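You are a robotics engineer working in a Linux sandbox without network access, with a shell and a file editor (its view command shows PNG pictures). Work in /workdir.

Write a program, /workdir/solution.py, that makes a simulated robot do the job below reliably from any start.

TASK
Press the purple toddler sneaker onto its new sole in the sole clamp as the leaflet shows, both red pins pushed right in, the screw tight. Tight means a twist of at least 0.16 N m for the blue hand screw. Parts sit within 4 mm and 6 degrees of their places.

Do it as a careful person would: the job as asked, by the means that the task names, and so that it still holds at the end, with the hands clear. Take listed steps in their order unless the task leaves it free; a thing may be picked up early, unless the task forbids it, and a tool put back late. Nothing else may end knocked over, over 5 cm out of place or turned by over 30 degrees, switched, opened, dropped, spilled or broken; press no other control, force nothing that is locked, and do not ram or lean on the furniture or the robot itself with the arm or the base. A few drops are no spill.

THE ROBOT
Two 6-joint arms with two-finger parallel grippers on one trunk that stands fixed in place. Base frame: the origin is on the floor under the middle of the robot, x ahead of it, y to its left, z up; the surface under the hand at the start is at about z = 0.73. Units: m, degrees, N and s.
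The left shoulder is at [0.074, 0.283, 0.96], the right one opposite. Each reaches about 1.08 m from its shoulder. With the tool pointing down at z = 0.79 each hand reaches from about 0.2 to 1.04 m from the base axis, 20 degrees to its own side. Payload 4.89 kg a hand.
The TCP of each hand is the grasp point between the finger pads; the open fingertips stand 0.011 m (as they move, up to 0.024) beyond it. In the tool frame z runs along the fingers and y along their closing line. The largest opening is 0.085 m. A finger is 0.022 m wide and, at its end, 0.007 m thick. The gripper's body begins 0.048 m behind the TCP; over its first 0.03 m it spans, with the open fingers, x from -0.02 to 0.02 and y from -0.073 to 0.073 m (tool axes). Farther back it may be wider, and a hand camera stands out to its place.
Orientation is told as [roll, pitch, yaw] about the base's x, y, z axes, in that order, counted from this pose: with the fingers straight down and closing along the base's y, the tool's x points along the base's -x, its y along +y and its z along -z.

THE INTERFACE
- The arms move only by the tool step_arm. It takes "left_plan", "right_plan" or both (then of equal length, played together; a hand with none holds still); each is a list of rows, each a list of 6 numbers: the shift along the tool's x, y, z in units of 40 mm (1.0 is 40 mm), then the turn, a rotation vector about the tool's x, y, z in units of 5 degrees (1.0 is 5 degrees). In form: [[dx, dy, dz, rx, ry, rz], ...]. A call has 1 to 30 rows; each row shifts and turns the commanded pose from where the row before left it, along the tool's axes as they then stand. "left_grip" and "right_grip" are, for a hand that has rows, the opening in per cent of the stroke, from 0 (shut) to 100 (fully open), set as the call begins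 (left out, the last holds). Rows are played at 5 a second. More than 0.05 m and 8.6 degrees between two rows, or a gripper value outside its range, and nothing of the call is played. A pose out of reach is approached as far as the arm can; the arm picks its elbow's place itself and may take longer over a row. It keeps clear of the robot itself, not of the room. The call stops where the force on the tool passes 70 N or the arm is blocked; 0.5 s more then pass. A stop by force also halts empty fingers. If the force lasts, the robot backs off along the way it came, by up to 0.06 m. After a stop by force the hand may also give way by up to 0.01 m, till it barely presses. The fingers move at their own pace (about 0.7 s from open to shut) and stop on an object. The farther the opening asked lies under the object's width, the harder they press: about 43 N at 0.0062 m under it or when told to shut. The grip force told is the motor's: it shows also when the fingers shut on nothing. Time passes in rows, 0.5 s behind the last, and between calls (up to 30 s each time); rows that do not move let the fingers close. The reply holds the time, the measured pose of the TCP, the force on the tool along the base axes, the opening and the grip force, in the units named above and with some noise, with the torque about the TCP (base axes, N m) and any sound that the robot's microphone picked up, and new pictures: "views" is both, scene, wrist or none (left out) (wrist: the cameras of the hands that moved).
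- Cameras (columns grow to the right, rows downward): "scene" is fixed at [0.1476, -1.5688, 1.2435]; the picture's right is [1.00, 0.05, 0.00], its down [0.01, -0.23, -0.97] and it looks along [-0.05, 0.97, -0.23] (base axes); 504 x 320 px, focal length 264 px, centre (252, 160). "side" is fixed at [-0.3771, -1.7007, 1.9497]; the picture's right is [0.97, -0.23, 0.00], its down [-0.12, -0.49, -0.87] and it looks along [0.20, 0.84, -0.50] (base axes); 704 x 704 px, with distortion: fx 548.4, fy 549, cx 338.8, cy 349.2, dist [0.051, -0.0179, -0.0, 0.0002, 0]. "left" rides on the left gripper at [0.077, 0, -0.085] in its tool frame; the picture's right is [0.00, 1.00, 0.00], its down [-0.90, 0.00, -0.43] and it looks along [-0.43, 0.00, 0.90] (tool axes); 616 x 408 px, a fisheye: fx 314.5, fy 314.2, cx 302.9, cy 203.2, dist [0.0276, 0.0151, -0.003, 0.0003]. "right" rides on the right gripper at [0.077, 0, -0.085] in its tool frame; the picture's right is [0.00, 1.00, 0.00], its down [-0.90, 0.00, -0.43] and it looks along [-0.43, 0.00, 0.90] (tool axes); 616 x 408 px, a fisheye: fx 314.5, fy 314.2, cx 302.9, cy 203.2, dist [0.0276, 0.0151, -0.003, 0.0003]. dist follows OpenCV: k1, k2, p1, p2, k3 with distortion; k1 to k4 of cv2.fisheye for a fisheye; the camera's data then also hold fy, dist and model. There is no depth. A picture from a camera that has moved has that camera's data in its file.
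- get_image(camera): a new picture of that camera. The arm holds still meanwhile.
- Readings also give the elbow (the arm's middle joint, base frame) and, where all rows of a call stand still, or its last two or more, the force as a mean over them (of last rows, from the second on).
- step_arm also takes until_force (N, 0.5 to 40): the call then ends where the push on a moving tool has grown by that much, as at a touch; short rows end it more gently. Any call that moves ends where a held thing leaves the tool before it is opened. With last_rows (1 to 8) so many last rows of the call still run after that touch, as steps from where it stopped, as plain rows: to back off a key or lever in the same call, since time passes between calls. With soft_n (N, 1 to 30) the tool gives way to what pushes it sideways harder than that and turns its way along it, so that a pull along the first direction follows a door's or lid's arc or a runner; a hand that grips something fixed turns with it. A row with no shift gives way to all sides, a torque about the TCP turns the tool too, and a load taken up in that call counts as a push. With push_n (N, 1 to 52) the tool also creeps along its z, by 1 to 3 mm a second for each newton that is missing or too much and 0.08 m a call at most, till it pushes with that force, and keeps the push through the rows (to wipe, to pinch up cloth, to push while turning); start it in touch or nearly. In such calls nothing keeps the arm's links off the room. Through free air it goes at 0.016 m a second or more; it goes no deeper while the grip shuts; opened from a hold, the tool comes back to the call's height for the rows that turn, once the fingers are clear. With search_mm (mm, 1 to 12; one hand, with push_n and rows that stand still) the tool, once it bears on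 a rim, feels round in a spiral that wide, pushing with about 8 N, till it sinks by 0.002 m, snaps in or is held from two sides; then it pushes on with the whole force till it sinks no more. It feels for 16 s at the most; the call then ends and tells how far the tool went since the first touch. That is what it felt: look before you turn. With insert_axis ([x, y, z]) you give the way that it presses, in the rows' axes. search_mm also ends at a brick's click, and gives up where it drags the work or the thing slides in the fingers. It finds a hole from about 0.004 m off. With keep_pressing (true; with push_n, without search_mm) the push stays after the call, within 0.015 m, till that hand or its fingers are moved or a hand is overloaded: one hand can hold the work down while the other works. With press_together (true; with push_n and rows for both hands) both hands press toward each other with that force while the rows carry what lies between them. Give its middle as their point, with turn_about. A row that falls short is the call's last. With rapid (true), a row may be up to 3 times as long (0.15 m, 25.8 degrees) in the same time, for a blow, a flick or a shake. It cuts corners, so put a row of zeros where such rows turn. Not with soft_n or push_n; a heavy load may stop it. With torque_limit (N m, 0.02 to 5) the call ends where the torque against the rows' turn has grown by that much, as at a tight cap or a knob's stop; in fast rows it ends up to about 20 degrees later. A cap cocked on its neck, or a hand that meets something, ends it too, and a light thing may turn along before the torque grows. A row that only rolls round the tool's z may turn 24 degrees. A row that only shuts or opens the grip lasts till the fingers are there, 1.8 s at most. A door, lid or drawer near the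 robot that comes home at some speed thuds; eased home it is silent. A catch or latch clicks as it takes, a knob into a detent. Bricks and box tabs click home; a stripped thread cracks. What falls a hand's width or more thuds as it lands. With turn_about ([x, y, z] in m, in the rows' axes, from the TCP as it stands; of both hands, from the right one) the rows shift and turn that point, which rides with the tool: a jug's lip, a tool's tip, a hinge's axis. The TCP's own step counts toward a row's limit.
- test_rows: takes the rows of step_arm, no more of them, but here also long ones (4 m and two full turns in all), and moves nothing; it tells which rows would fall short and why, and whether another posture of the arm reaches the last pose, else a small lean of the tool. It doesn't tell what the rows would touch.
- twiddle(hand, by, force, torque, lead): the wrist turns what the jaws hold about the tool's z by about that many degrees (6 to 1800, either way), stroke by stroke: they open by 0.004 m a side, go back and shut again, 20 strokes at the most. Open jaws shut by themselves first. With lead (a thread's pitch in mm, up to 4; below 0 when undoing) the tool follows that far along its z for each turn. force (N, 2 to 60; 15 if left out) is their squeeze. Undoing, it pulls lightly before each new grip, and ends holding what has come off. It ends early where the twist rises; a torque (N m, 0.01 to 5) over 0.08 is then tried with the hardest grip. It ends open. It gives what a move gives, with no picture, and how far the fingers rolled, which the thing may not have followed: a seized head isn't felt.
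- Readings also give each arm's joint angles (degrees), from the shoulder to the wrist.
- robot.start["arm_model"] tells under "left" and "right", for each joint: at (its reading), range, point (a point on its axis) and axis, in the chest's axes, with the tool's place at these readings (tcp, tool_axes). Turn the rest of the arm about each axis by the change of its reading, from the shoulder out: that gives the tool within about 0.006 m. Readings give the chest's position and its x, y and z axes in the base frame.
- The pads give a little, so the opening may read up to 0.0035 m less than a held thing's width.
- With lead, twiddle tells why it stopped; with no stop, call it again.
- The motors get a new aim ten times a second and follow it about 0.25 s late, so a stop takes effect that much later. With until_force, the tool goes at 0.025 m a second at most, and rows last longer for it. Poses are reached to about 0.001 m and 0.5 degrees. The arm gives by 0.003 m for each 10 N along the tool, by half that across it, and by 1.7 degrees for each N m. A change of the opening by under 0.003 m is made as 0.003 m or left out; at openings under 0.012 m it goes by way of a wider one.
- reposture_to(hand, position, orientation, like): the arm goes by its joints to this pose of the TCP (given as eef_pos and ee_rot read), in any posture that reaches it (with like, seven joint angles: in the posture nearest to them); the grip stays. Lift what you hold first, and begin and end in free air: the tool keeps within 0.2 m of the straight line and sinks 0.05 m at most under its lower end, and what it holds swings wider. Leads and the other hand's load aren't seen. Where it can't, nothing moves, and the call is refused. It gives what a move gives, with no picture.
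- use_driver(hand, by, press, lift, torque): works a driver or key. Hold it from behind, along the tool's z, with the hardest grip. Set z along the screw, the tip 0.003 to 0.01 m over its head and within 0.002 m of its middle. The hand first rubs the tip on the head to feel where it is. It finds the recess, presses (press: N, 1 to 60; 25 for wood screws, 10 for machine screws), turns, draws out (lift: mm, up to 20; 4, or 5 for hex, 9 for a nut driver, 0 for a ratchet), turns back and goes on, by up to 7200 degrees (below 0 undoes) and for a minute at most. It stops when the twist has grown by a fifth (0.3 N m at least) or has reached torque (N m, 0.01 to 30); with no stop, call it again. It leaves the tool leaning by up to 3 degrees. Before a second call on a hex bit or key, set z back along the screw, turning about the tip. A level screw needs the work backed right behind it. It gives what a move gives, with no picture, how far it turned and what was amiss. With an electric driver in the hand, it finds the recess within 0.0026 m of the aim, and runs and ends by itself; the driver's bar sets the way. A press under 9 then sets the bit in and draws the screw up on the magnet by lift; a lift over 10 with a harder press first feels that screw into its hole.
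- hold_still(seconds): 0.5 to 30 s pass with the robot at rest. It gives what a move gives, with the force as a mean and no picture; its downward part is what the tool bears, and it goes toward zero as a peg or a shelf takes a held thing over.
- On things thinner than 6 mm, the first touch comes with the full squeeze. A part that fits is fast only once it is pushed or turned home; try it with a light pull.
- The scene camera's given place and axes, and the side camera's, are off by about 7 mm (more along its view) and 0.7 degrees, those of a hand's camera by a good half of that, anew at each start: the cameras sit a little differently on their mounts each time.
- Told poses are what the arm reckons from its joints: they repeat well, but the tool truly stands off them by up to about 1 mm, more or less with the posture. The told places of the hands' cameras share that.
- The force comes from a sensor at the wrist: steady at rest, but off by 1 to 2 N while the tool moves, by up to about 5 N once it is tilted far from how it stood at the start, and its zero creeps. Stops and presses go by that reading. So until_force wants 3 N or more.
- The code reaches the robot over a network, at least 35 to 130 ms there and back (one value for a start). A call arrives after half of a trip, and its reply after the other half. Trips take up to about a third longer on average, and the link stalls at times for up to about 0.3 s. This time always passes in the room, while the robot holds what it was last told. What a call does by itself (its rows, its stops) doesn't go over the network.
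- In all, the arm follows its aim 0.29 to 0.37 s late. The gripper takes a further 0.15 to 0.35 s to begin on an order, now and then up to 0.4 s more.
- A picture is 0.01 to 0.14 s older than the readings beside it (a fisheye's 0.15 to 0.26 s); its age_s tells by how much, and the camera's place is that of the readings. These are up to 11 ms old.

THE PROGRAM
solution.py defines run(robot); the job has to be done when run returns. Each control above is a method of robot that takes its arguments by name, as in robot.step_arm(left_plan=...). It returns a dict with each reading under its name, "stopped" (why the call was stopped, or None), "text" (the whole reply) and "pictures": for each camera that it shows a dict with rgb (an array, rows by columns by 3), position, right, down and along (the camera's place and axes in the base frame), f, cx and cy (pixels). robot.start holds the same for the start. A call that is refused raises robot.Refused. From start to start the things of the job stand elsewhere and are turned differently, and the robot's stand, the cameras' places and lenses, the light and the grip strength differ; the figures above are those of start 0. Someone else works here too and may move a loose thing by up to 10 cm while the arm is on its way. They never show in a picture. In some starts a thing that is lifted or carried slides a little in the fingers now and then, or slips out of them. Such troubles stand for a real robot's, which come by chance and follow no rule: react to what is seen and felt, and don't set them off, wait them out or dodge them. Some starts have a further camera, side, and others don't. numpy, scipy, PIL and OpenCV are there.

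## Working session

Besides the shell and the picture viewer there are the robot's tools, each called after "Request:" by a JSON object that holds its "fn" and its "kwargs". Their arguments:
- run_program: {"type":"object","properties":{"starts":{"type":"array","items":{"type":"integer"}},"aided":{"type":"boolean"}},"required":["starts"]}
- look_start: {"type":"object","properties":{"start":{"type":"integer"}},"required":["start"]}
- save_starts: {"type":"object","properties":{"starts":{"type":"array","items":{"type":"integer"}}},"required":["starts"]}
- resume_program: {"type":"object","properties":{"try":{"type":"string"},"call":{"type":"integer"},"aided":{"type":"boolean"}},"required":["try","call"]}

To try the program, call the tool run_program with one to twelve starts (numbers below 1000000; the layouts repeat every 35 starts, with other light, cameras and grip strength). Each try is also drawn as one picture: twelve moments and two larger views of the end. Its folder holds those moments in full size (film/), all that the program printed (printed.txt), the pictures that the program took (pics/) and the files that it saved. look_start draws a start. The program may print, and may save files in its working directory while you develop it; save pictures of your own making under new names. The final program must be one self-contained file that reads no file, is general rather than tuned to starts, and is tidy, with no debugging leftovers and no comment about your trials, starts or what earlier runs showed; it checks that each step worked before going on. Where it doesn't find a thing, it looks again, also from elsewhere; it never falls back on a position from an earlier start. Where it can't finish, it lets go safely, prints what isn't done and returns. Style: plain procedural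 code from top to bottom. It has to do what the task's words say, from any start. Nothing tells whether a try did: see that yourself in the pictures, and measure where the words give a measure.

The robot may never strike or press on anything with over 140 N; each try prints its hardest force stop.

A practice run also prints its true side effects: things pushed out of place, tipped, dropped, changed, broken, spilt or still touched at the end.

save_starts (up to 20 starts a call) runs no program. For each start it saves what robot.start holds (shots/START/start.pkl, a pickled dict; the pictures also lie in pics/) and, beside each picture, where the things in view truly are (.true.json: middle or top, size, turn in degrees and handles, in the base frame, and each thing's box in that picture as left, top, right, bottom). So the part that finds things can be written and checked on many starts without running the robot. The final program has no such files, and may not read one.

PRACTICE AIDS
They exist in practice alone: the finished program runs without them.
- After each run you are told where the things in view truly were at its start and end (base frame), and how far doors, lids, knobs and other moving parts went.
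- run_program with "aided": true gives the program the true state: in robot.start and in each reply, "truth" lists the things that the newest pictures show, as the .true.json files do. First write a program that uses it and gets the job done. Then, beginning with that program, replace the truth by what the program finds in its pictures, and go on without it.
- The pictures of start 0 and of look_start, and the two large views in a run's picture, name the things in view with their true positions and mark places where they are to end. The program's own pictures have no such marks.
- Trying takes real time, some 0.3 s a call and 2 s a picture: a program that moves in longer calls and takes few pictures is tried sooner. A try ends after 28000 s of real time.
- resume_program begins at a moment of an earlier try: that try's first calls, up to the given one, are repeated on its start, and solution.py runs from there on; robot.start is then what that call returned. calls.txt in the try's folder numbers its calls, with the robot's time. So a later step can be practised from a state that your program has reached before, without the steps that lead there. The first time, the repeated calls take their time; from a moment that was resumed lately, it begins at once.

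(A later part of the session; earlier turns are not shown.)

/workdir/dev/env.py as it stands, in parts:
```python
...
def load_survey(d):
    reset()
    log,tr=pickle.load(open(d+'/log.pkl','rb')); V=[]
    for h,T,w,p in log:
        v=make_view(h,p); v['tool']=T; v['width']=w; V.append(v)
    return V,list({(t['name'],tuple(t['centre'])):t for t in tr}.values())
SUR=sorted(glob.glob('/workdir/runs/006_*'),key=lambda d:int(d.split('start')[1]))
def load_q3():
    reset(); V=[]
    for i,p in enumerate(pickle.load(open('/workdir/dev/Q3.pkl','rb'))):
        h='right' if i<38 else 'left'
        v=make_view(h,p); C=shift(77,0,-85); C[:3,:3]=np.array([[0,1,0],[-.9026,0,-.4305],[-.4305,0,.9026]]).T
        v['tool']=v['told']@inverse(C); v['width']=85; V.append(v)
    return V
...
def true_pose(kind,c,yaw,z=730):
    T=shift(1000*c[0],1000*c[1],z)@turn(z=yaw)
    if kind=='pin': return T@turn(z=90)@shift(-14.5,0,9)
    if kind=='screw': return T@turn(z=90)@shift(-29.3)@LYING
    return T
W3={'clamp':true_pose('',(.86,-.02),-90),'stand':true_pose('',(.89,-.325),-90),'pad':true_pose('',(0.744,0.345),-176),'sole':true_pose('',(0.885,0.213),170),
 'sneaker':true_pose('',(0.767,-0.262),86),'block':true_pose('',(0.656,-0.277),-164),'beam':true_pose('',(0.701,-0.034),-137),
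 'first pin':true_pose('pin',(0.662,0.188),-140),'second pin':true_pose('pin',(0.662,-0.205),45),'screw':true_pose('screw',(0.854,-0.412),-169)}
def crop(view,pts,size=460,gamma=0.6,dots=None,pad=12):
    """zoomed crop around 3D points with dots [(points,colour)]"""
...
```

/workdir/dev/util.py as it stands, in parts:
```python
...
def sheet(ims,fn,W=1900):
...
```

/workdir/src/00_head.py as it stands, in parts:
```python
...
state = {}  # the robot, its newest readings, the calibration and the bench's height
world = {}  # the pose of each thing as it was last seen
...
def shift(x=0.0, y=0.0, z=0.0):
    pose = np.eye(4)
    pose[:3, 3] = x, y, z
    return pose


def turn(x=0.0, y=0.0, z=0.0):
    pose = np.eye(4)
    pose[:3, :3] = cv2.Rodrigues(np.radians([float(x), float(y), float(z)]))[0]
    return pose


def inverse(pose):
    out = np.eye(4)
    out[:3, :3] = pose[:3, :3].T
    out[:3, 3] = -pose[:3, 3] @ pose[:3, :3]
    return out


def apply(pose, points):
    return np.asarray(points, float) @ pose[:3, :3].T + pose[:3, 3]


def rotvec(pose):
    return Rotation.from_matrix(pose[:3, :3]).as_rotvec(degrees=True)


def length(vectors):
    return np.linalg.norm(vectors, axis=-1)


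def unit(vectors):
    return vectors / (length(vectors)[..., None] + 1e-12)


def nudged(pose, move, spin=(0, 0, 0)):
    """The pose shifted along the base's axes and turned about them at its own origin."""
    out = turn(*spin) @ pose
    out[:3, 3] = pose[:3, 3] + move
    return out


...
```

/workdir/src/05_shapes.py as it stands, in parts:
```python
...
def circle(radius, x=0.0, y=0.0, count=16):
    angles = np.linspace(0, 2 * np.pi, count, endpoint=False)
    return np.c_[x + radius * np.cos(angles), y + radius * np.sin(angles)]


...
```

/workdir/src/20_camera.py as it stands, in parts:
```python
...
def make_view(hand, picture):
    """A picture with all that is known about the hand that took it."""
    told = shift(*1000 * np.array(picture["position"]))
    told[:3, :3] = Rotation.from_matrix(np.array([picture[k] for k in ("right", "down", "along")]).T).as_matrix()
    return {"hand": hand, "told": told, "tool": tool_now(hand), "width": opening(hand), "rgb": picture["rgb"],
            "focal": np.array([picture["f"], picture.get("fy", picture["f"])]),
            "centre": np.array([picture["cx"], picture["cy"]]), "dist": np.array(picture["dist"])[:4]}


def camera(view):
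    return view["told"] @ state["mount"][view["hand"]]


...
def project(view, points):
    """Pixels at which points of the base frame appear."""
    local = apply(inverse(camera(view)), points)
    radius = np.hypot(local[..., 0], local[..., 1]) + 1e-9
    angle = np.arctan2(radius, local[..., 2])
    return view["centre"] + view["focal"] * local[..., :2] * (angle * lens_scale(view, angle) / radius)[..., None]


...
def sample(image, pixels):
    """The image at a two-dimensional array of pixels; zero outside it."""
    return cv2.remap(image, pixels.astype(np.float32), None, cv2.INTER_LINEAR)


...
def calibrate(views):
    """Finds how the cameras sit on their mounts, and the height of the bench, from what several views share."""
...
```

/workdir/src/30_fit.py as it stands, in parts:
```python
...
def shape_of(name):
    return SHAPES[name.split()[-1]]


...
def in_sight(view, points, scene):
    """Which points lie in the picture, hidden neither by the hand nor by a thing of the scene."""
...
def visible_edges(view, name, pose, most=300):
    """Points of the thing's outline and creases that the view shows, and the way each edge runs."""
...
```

View /workdir/v/a.png

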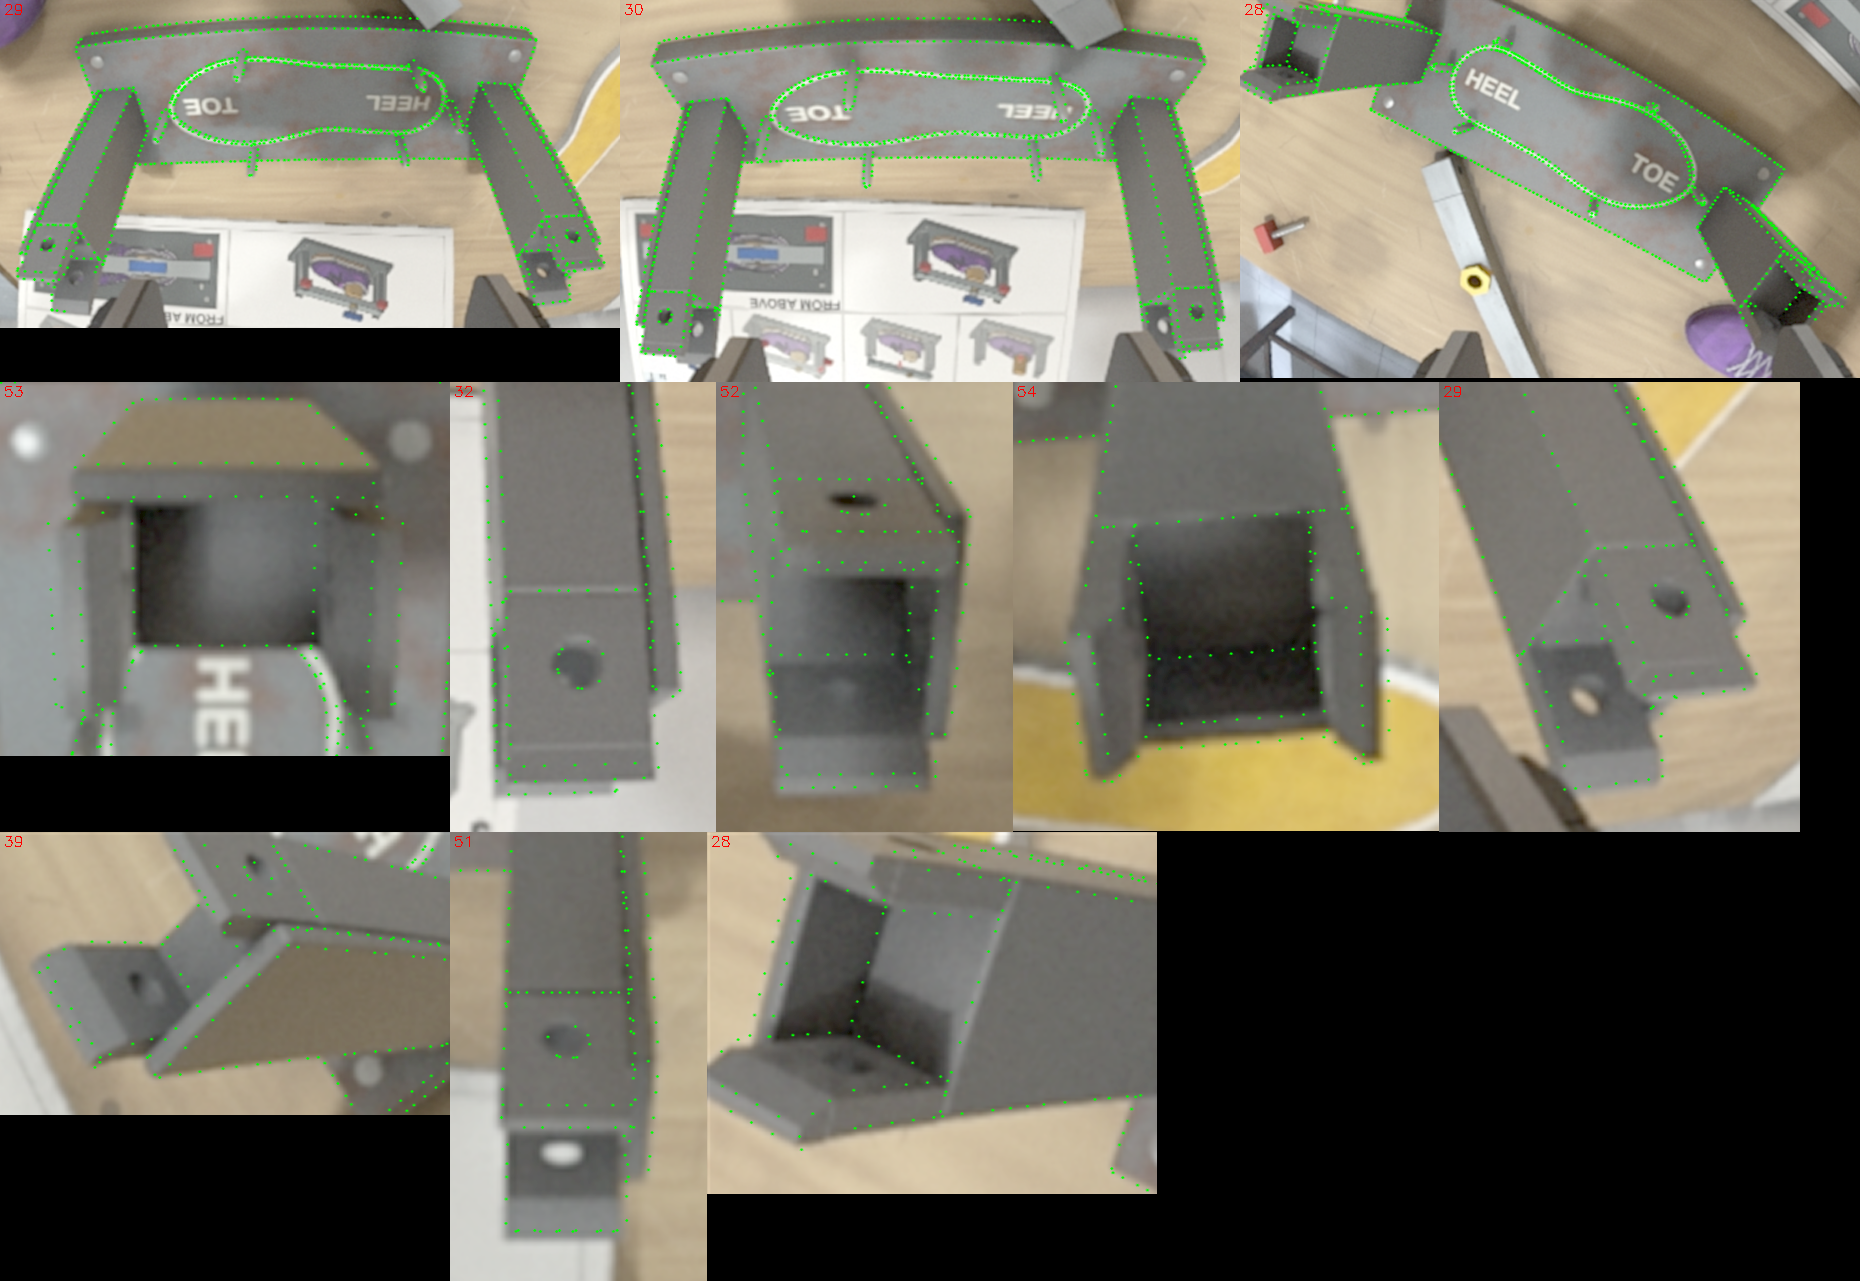

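```bash
cd /workdir && cat >> src/30_fit.py <<'E'
def contrast(change, colour):
    """The size of a change of colour; a change of hue counts more than one of brightness, as a shadow makes."""
    brightness = (change * unit(colour)).sum(-1)
    return np.sqrt(np.maximum(12 * (change * change).sum(-1) - 11 * brightness * brightness, 0))


def edges_near(view, points, along, span):
    """Looks across each edge point for the four best edges: the way across, and their offsets and weights."""
    pixels = project(view, points)
    tangent = unit(project(view, points + 0.1 * along) - pixels)
    normal, offsets = tangent[:, ::-1] * [1, -1], np.arange(-span - 2, span + 3)
    line = pixels[:, None] + offsets[:, None] * normal[:, None]
    before, on, after = (sample(view["smooth"], line + step * tangent[:, None]) for step in (-1.5, 0, 1.5))
    colour = (before + on + after) / 3
    across, lengthwise = contrast(np.gradient(colour, axis=1), colour), contrast((after - before) / 3, colour)
    strength = across / (length(cv2.blur(colour, (7, 1))) + 40)
    weight = np.maximum(0, strength - 0.01) / (strength + 0.03) * across ** 2 / (across ** 2 + 2 * lengthwise ** 2 + 1e-6)
    left, peak, right = across[:, 1:-3], across[:, 2:-2], across[:, 3:-1]
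    weight = weight[:, 2:-2] * ((peak > left) & (peak >= right))
    place = offsets[2:-2] + np.clip((right - left) / (2 * abs(2 * peak - left - right) + 1e-6), -0.5, 0.5)
    best = np.argsort(-weight, axis=1)[:, :4]
    return normal, np.take_along_axis(place, best, 1), np.take_along_axis(weight, best, 1)


def edge_equations(name, pose, views, frame, spread):
    """How each edge point moves across its edge with each freedom of the pose, and the edges found near it."""
    parts = []
    for view in views:
        points, along = visible_edges(view, name, pose, max(200, 700 // len(views)))
        if len(points) > 4:
            axes = frame[:3, :3].T[:, None]
            moves = np.concatenate([axes + 0 * points, np.radians(np.cross(axes, points - frame[:3, 3]))])
            flow = (project(view, points + 0.01 * moves) - project(view, points)) * 100 * spread[:, None, None]
            normal, place, weight = edges_near(view, points, along, int(np.clip(1.5 * length(flow).max(0).mean() + 3, 4, 45)))
            parts.append(((flow * normal).sum(-1).T, place, weight))
    return [np.concatenate(column) for column in zip(*parts)]


def rough_step(slope, place, weight):
    """Tries many changes of the pose, ever nearer to the best ones."""
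    chance, offsets = np.random.default_rng(0), np.arange(-60, 60.1, 0.5)
    best, size = np.zeros((1, 6)), length(slope).mean()
    for scatter in (0.9, 0.35, 0.15, 0.06):
        blur = max(0.8, 0.3 * scatter * size)
        table = (weight[..., None] / (1 + ((place[..., None] - offsets) / blur) ** 2)).max(1)
        tries = np.concatenate([best, np.resize(best, (500, 6)) + scatter * chance.standard_normal((500, 6))])
        columns = np.clip(2 * tries @ slope.T + 120.5, 0, len(offsets) - 1).astype(int)
        best = tries[np.argsort(-table[np.arange(len(table)), columns].sum(1))[:25]]
    return best[0]


def fit(name, pose, views, spread, frame=None):
    """Moves a thing till its edges lie on those of the pictures; gives its pose and how well they agree.

    spread tells how far it may be off along and about the frame's axes, by default the base's, in its middle.
    """
    if frame is None:
        frame = shift(*apply(pose, shape_of(name)["cloud"].mean(0)))
    spread, gone, agreement = np.array(spread, float), np.zeros(6), 0.0
    for share in (1.0, 0.3, 0.1):
        equations = edge_equations(name, pose, views, frame, share * spread)
        if not equations:
            return pose, 0.0
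        slope, place, weight = equations
        step = rough_step(slope, place, weight) if share > 0.2 else np.zeros(6)
        for blur in np.linspace(2.0, 1.0, 10):
            pull = weight / (1 + ((place - (slope @ step)[:, None]) / (1.5 * blur)) ** 2) ** 2
            nearest = np.take_along_axis(place, pull.argmax(1)[:, None], 1)[:, 0]
            weighted = slope.T * pull.max(1)
            step = np.linalg.solve(weighted @ slope + 6 * share ** 2 * np.eye(6), weighted @ nearest - 6 * share * gone)
        gone += share * step
        change = share * step * spread
        pose = frame @ shift(*change[:3]) @ turn(*change[3:]) @ inverse(frame) @ pose
        agreement = pull.max(1).sum() / (len(pull) + 10)
    return pose, agreement


E
python - <<'E'
import re
p='/workdir/src/20_camera.py'; s=open(p).read()
s=s.replace('''"rgb": picture["rgb"],
''','''"rgb": picture["rgb"],
            "smooth": cv2.GaussianBlur(picture["rgb"].astype(np.float32), (0, 0), 0.7),
''')
s=s.replace('''    """The image at a two-dimensional array of pixels; zero outside it."""
    return cv2.remap(image, pixels.astype(np.float32), None, cv2.INTER_LINEAR)''','''    """The image at a two-dimensional array of pixels."""
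    return cv2.remap(image, pixels.astype(np.float32), None, cv2.INTER_LINEAR, borderMode=cv2.BORDER_REPLICATE)''')
open(p,'w').write(s)
E
cat >> dev/env.py <<'E'
def best_views(V,name,n,part=None,pose=None):
    P=apply(world[name] if pose is None else pose,shape_of(name)['cloud'] if part is None else part); sc=[]
    for i,v in enumerate(V):
        s=in_sight(v,P[::5],{}); sc.append(s.mean()**2/length(camera(v)[:3,3]-P.mean(0)))
    return [i for i in np.argsort(sc)[::-1][:n] if sc[i]>0]
def show(V,name,n=8,size=620,part=None,pose=None):
    pose=world[name] if pose is None else pose
    P=apply(pose,shape_of(name)['cloud'] if part is None else part); ims=[]
    for i in best_views(V,name,n,part,pose):
        e,_=visible_edges(V[i],name,pose,1200)
        im=crop(V[i],P,size,dots=[(e,(0,255,0))],gamma=0.6)
        if im is not None: cv2.putText(im,str(i),(3,14),0,0.5,(0,0,255)); ims.append(im)
    return ims
def diff(a,b):
    d=inverse(a)@b; return np.r_[d[:3,3],rotvec(d)]
E
cd dev && cat > /tmp/a.py <<'E'
exec(open('env.py').read())
V=load_q3(); world.update(W3); ims=[]
for name in W3:
    t=time.time(); vs=[V[i] for i in best_views(V,name,8)]
    P,q=fit(name,nudged(W3[name],[3,-2,0],[0,0,3]),vs,[4,4,0,0,0,4]); world[name]=P
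    print(name,diff(W3[name],P),round(q,2),round(time.time()-t,2))
    for v in vs[:5]:
        P1,q=fit(name,nudged(W3[name],[3,-2,0],[0,0,3]),[v],[4,4,0,0,0,4]); print('     ',diff(P,P1)[[0,1,5]],round(q,2),end='')
    print()
    if name not in('clamp','second pin'): ims+=show(V,name,5,370)
sheet(ims,'../v/a.png')
E
python /tmp/a.py
```

```text
clamp [0.25 0.28 0.   0.   0.   0.06] 0.46 0.23
      [ 0.03 -0.04 -0.04] 0.49      [-0.14  0.1   0.01] 0.45      [0.38 0.28 0.16] 0.49      [-0.12 -0.11  0.09] 0.45      [ 0.17 -0.17 -0.25] 0.46
stand [ 0.17  0.22  0.    0.    0.   -0.06] 0.44 0.17
      [-0.12  0.16  0.44] 0.42      [ 0.03 -0.14  0.05] 0.48      [0.46 0.5  0.08] 0.4      [-0.18  0.01  0.19] 0.48      [0.56 0.99 0.66] 0.5
pad [-0.14 -0.2   0.    0.    0.    0.26] 0.47 0.17
      [-0.43 -0.07 -0.14] 0.42      [-0.01 -0.12  0.03] 0.45      [-0.17  0.14  0.22] 0.42      [ 0.36  0.53 -0.22] 0.45      [ 0.1   0.03 -0.1 ] 0.56
sole [ 0.02  0.17  0.    0.    0.   -0.04] 0.5 0.17
      [-0.25  0.13 -0.24] 0.47      [ 0.21 -0.02 -0.04] 0.51      [-0.24  0.26  0.31] 0.51      [-0.15 -1.06  0.03] 0.55      [0.14 0.45 0.11] 0.55
sneaker [-0.45 -0.69  0.    0.    0.   -0.01] 0.4 0.19
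      [ 0.14 -1.13  0.06] 0.31      [ 0.19  0.23 -0.2 ] 0.49      [-0.2   0.31 -0.17] 0.47      [0.02 0.06 0.03] 0.52      [-0.1  -0.25 -0.04] 0.45
block [-0.69  0.56  0.    0.    0.    0.96] 0.4 0.15
      [ 0.11  0.24 -0.5 ] 0.42      [ 1.78 -1.3  -0.93] 0.5      [ 0.61 -0.73 -0.4 ] 0.36      [0.2  0.04 0.53] 0.4      [-0.54 -1.3   0.53] 0.37
beam [-0.03  0.44  0.    0.    0.    0.14] 0.46 0.2
      [-0.14 -0.08 -0.04] 0.49      [0.11 0.31 0.04] 0.54      [-0.18 -0.    0.1 ] 0.46      [ 0.23 -0.23  0.23] 0.47      [-0.02  0.15  0.09] 0.46
first pin [ 0.54 -0.45  0.    0.    0.    0.91] 0.4 0.15
      [-0.04  2.52 -0.67] 0.38      [ 0.26  1.   -1.04] 0.42      [-0.12  0.2  -0.38] 0.6      [-0.11 -0.33 -0.78] 0.46      [-0.32 -0.7  -0.58] 0.38
second pin [-0.48 -0.64  0.    0.    0.   -2.49] 0.32 0.15
      [ 0.82 -0.3   5.15] 0.29      [-0.06 -0.28  0.21] 0.38      [0.31 1.32 3.98] 0.33      [-0.37  1.07  4.27] 0.3      [0.06 1.4  3.88] 0.4
screw [-0.2   0.18 -1.61 -0.55  0.    0.07] 0.31 0.16
      [-0.07  0.59  0.08] 0.28      [-0.04 -0.07 -0.02] 0.37      [ 0.   -0.74 -0.11] 0.33      [ 0.01 -0.35  0.01] 0.35      [ 0.31 -1.13 -0.14] 0.33
```

View /workdir/v/a.png

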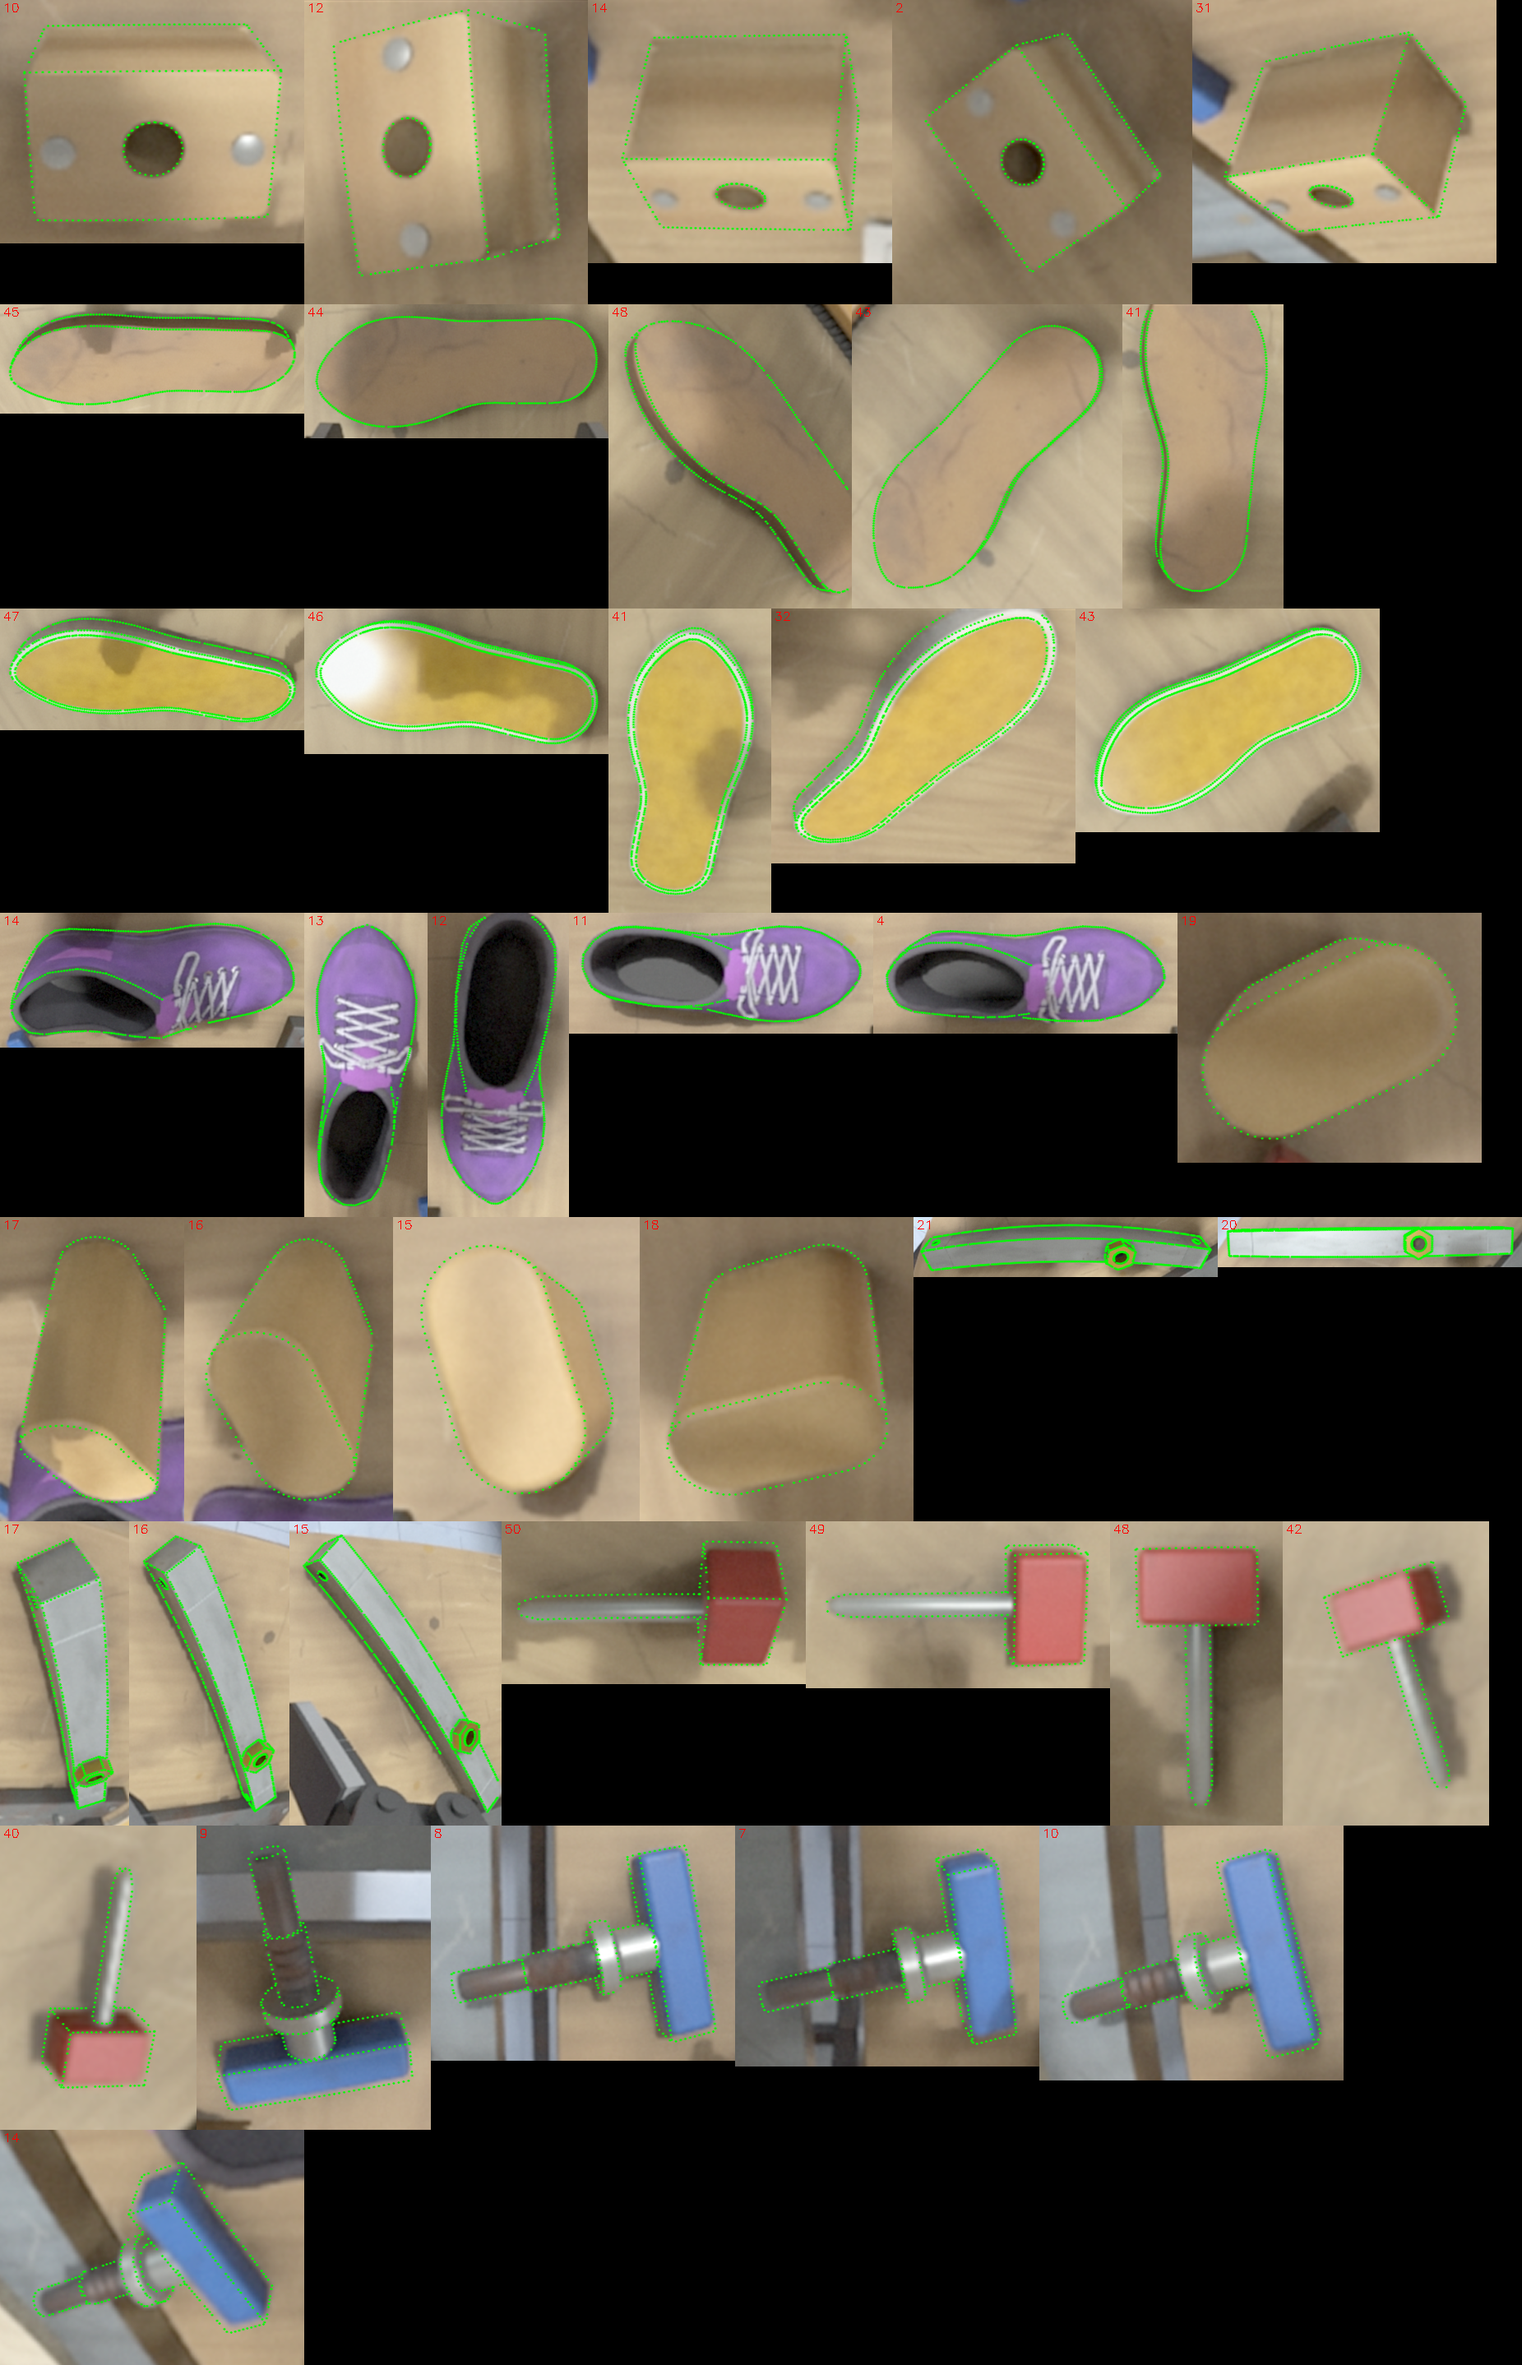

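```bash
cd /workdir && cat >> dev/env.py <<'E'
KIND={'shaped foam pad':'pad','small white sole':'sole','purple toddler sneaker':'sneaker','wooden pressing block':'block','cross beam':'beam','red lock pin':'pin','blue hand screw':'screw','press leaflet':'leaflet'}
def true_world(tr,start,z=730):
    sh={13:-50,1:50,5:50,24:50,25:50,21:100}.get(start%35,0)/1000
    W={'clamp':true_pose('',(.86,-.02+sh),-90,z),'stand':true_pose('',(.89,-.325+sh),-90,z)}
    for t in tr:
        k=KIND.get(t['name'])
        if k:
            P=true_pose(k,t['centre'],t['yaw'],z)
            if k=='screw' and t['tilt']<20: P=true_pose('',t['centre'],t['yaw']+90,z)@shift(z=66)
            W[k if k!='pin' else ('second pin' if 'first pin' in W else 'first pin')]=P
    return W
import os
def cal_survey(d):
    V,tr=load_survey(d); f=d+'/cal.pkl'
    if not os.path.exists(f):
        calibrate(V); pickle.dump((state['mount'],state['bench']),open(f,'wb'))
    state['mount'],state['bench']=pickle.load(open(f,'rb'))
    return V,true_world(tr,int(d.split('start')[1]),state['bench'])
E
cd dev && cat > /tmp/a.py <<'E'
exec(open('env.py').read())
ims=[]; L=[]
COL={'dark':(80,80,80),'wood':(0,140,255),'white':(255,255,255),'tan':(150,150,255),'yellow':(0,255,255),'purple':(255,0,200),'grey':(255,255,0),'red':(0,0,255),'blue':(255,80,0),'bench':(0,200,0)}
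allp={k:[] for k in COL}
for d in SUR:
    V,W=cal_survey(d); world.update(W); refs=[]
    for v in V:
        lg=np.log(cv2.GaussianBlur(v['smooth'],(0,0),1.0)+8); F=np.dstack([lg[...,0]-lg[...,1],lg[...,1]-lg[...,2],lg.mean(2)])
        m=(F[...,0]>0.05)&(F[...,1]>0.12)&(v['smooth'][...,0]>50)
        ref=np.median(F[m],0); refs.append(ref)
        for n,P in W.items():
            s=shape_of(n); k=np.flatnonzero(s['colour']!='')[::max(1,len(s['skin'])//150)]
            X=apply(P,s['skin'][k]); ok=in_sight(v,X,W)
            if ok.sum(): allp[s['colour'][k[0]]].append(sample(F,project(v,X[ok])[None])[0]-ref)
        X=np.c_[np.random.uniform(600,1100,200),np.random.uniform(-300,420,200),np.full(200,730)]; ok=in_sight(v,X,W)
        if ok.sum(): allp['bench'].append(sample(F,project(v,X[ok])[None])[0]-ref)
    refs=np.array(refs); print(d[-7:],refs[2:9,0],refs[2:9,1],refs[9:,0],refs[9:,1])
    L+=show(V,'leaflet',1,460)
out=[]
for sc,ax in((300,(0,1)),(1500,(0,1)),(300,(2,1))):
    im=np.zeros((900 if sc==300 else 900,900 if ax[0]==0 else 900,3),np.uint8)
    for g in np.arange(-15,16)*(0.5 if sc==300 else 0.1):
        cv2.line(im,(int(450+g*sc),0),(int(450+g*sc),900),(50,50,50)); cv2.line(im,(0,int(450+g*sc)),(900,int(450+g*sc)),(50,50,50))
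    for r in range(10):
      for k,c in COL.items():
        P=np.concatenate(allp[k]); P=P[np.random.randint(len(P),size=200)]
        for p in P: cv2.circle(im,(int(450+p[ax[0]]*sc),int(450-p[ax[1]]*sc)),1,c,-1)
    out.append(cv2.resize(im,None,fx=.7,fy=.7,interpolation=cv2.INTER_AREA))
for k in COL: print(k,np.percentile(np.concatenate(allp[k]),[15,50,85],axis=0).T.ravel())
sheet(out+L[:8],'../v/a.png')
E
python /tmp/a.py
```

```text
_start0 [0.17 0.18 0.17 0.19 0.18 0.18 0.17] [0.31 0.32 0.31 0.33 0.32 0.31 0.3 ] [0.16 0.17 0.16 0.18 0.16 0.15 0.16] [0.37 0.39 0.36 0.4  0.36 0.35 0.36]
_start1 [0.16 0.17 0.17 0.19 0.17 0.17 0.17] [0.29 0.31 0.29 0.32 0.29 0.28 0.29] [0.14 0.14 0.14 0.15 0.14 0.14 0.14] [0.26 0.28 0.26 0.29 0.27 0.27 0.25]
_start2 [0.12 0.13 0.12 0.13 0.13 0.12 0.12] [0.31 0.32 0.31 0.32 0.31 0.3  0.3 ] [0.15 0.16 0.16 0.17 0.16 0.16 0.15] [0.31 0.33 0.32 0.34 0.32 0.32 0.3 ]
_start4 [0.17 0.19 0.18 0.2  0.19 0.19 0.18] [0.29 0.29 0.28 0.3  0.29 0.29 0.28] [0.14 0.15 0.14 0.16 0.15 0.15 0.15] [0.28 0.3  0.28 0.31 0.28 0.29 0.27]
_start5 [0.14 0.15 0.15 0.16 0.15 0.15 0.14] [0.29 0.3  0.3  0.31 0.3  0.3  0.28] [0.18 0.18 0.18 0.2  0.18 0.18 0.17] [0.29 0.31 0.29 0.33 0.29 0.3  0.28]
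_start7 [0.18 0.19 0.19 0.2  0.19 0.19 0.19] [0.32 0.34 0.32 0.35 0.33 0.33 0.32] [0.21 0.22 0.21 0.23 0.22 0.22 0.22] [0.32 0.33 0.31 0.34 0.31 0.31 0.31]
_start9 [0.14 0.15 0.14 0.15 0.15 0.14 0.14] [0.24 0.25 0.24 0.26 0.25 0.24 0.24] [0.19 0.19 0.19 0.21 0.19 0.2  0.19] [0.25 0.27 0.26 0.28 0.25 0.26 0.25]
start10 [0.16 0.17 0.17 0.18 0.17 0.17 0.16] [0.31 0.32 0.31 0.33 0.31 0.31 0.3 ] [0.17 0.18 0.18 0.2  0.18 0.18 0.17] [0.3  0.32 0.3  0.33 0.3  0.31 0.29]
start12 [0.19 0.2  0.2  0.21 0.2  0.2  0.19] [0.27 0.28 0.27 0.29 0.27 0.27 0.26] [0.17 0.18 0.17 0.19 0.18 0.18 0.17] [0.27 0.29 0.27 0.29 0.27 0.27 0.26]
start15 [0.19 0.19 0.19 0.21 0.2  0.2  0.19] [0.32 0.32 0.31 0.33 0.32 0.31 0.3 ] [0.2  0.21 0.2  0.22 0.21 0.21 0.2 ] [0.31 0.32 0.32 0.33 0.31 0.31 0.3 ]
start24 [0.17 0.18 0.17 0.19 0.18 0.18 0.18] [0.29 0.3  0.28 0.31 0.29 0.28 0.28] [0.17 0.18 0.17 0.19 0.18 0.18 0.17] [0.28 0.29 0.28 0.3  0.28 0.28 0.26]
start31 [0.15 0.15 0.15 0.16 0.15 0.15 0.15] [0.27 0.29 0.28 0.3  0.28 0.28 0.27] [0.17 0.17 0.17 0.18 0.18 0.17 0.17] [0.29 0.31 0.3  0.32 0.31 0.3  0.28]
dark [-0.19 -0.13 -0.06 -0.29 -0.25 -0.15 -0.91 -0.53 -0.18]
wood [ 0.02  0.06  0.11  0.04  0.09  0.18 -0.77 -0.4  -0.02]
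white [-0.19 -0.16 -0.06 -0.3  -0.27 -0.21 -0.52  0.09  0.55]
tan [ 0.07  0.09  0.11 -0.01  0.04  0.06 -0.55 -0.15  0.02]
yellow [-0.08  0.08  0.1  -0.15  0.67  0.82 -0.18 -0.05  0.21]
purple [-0.11  0.05  0.18 -0.9  -0.54 -0.3  -1.06 -0.6  -0.18]
grey [-0.22 -0.18 -0.1  -0.32 -0.27 -0.17 -0.43  0.04  0.26]
red [ 0.19  0.47  0.77 -0.25 -0.12 -0.04 -0.87 -0.37 -0.1 ]
blue [-0.55 -0.34 -0.12 -0.82 -0.66 -0.35 -0.89 -0.52 -0.16]
bench [-0.02 -0.    0.02 -0.04 -0.    0.02 -0.3   0.04  0.15]
```

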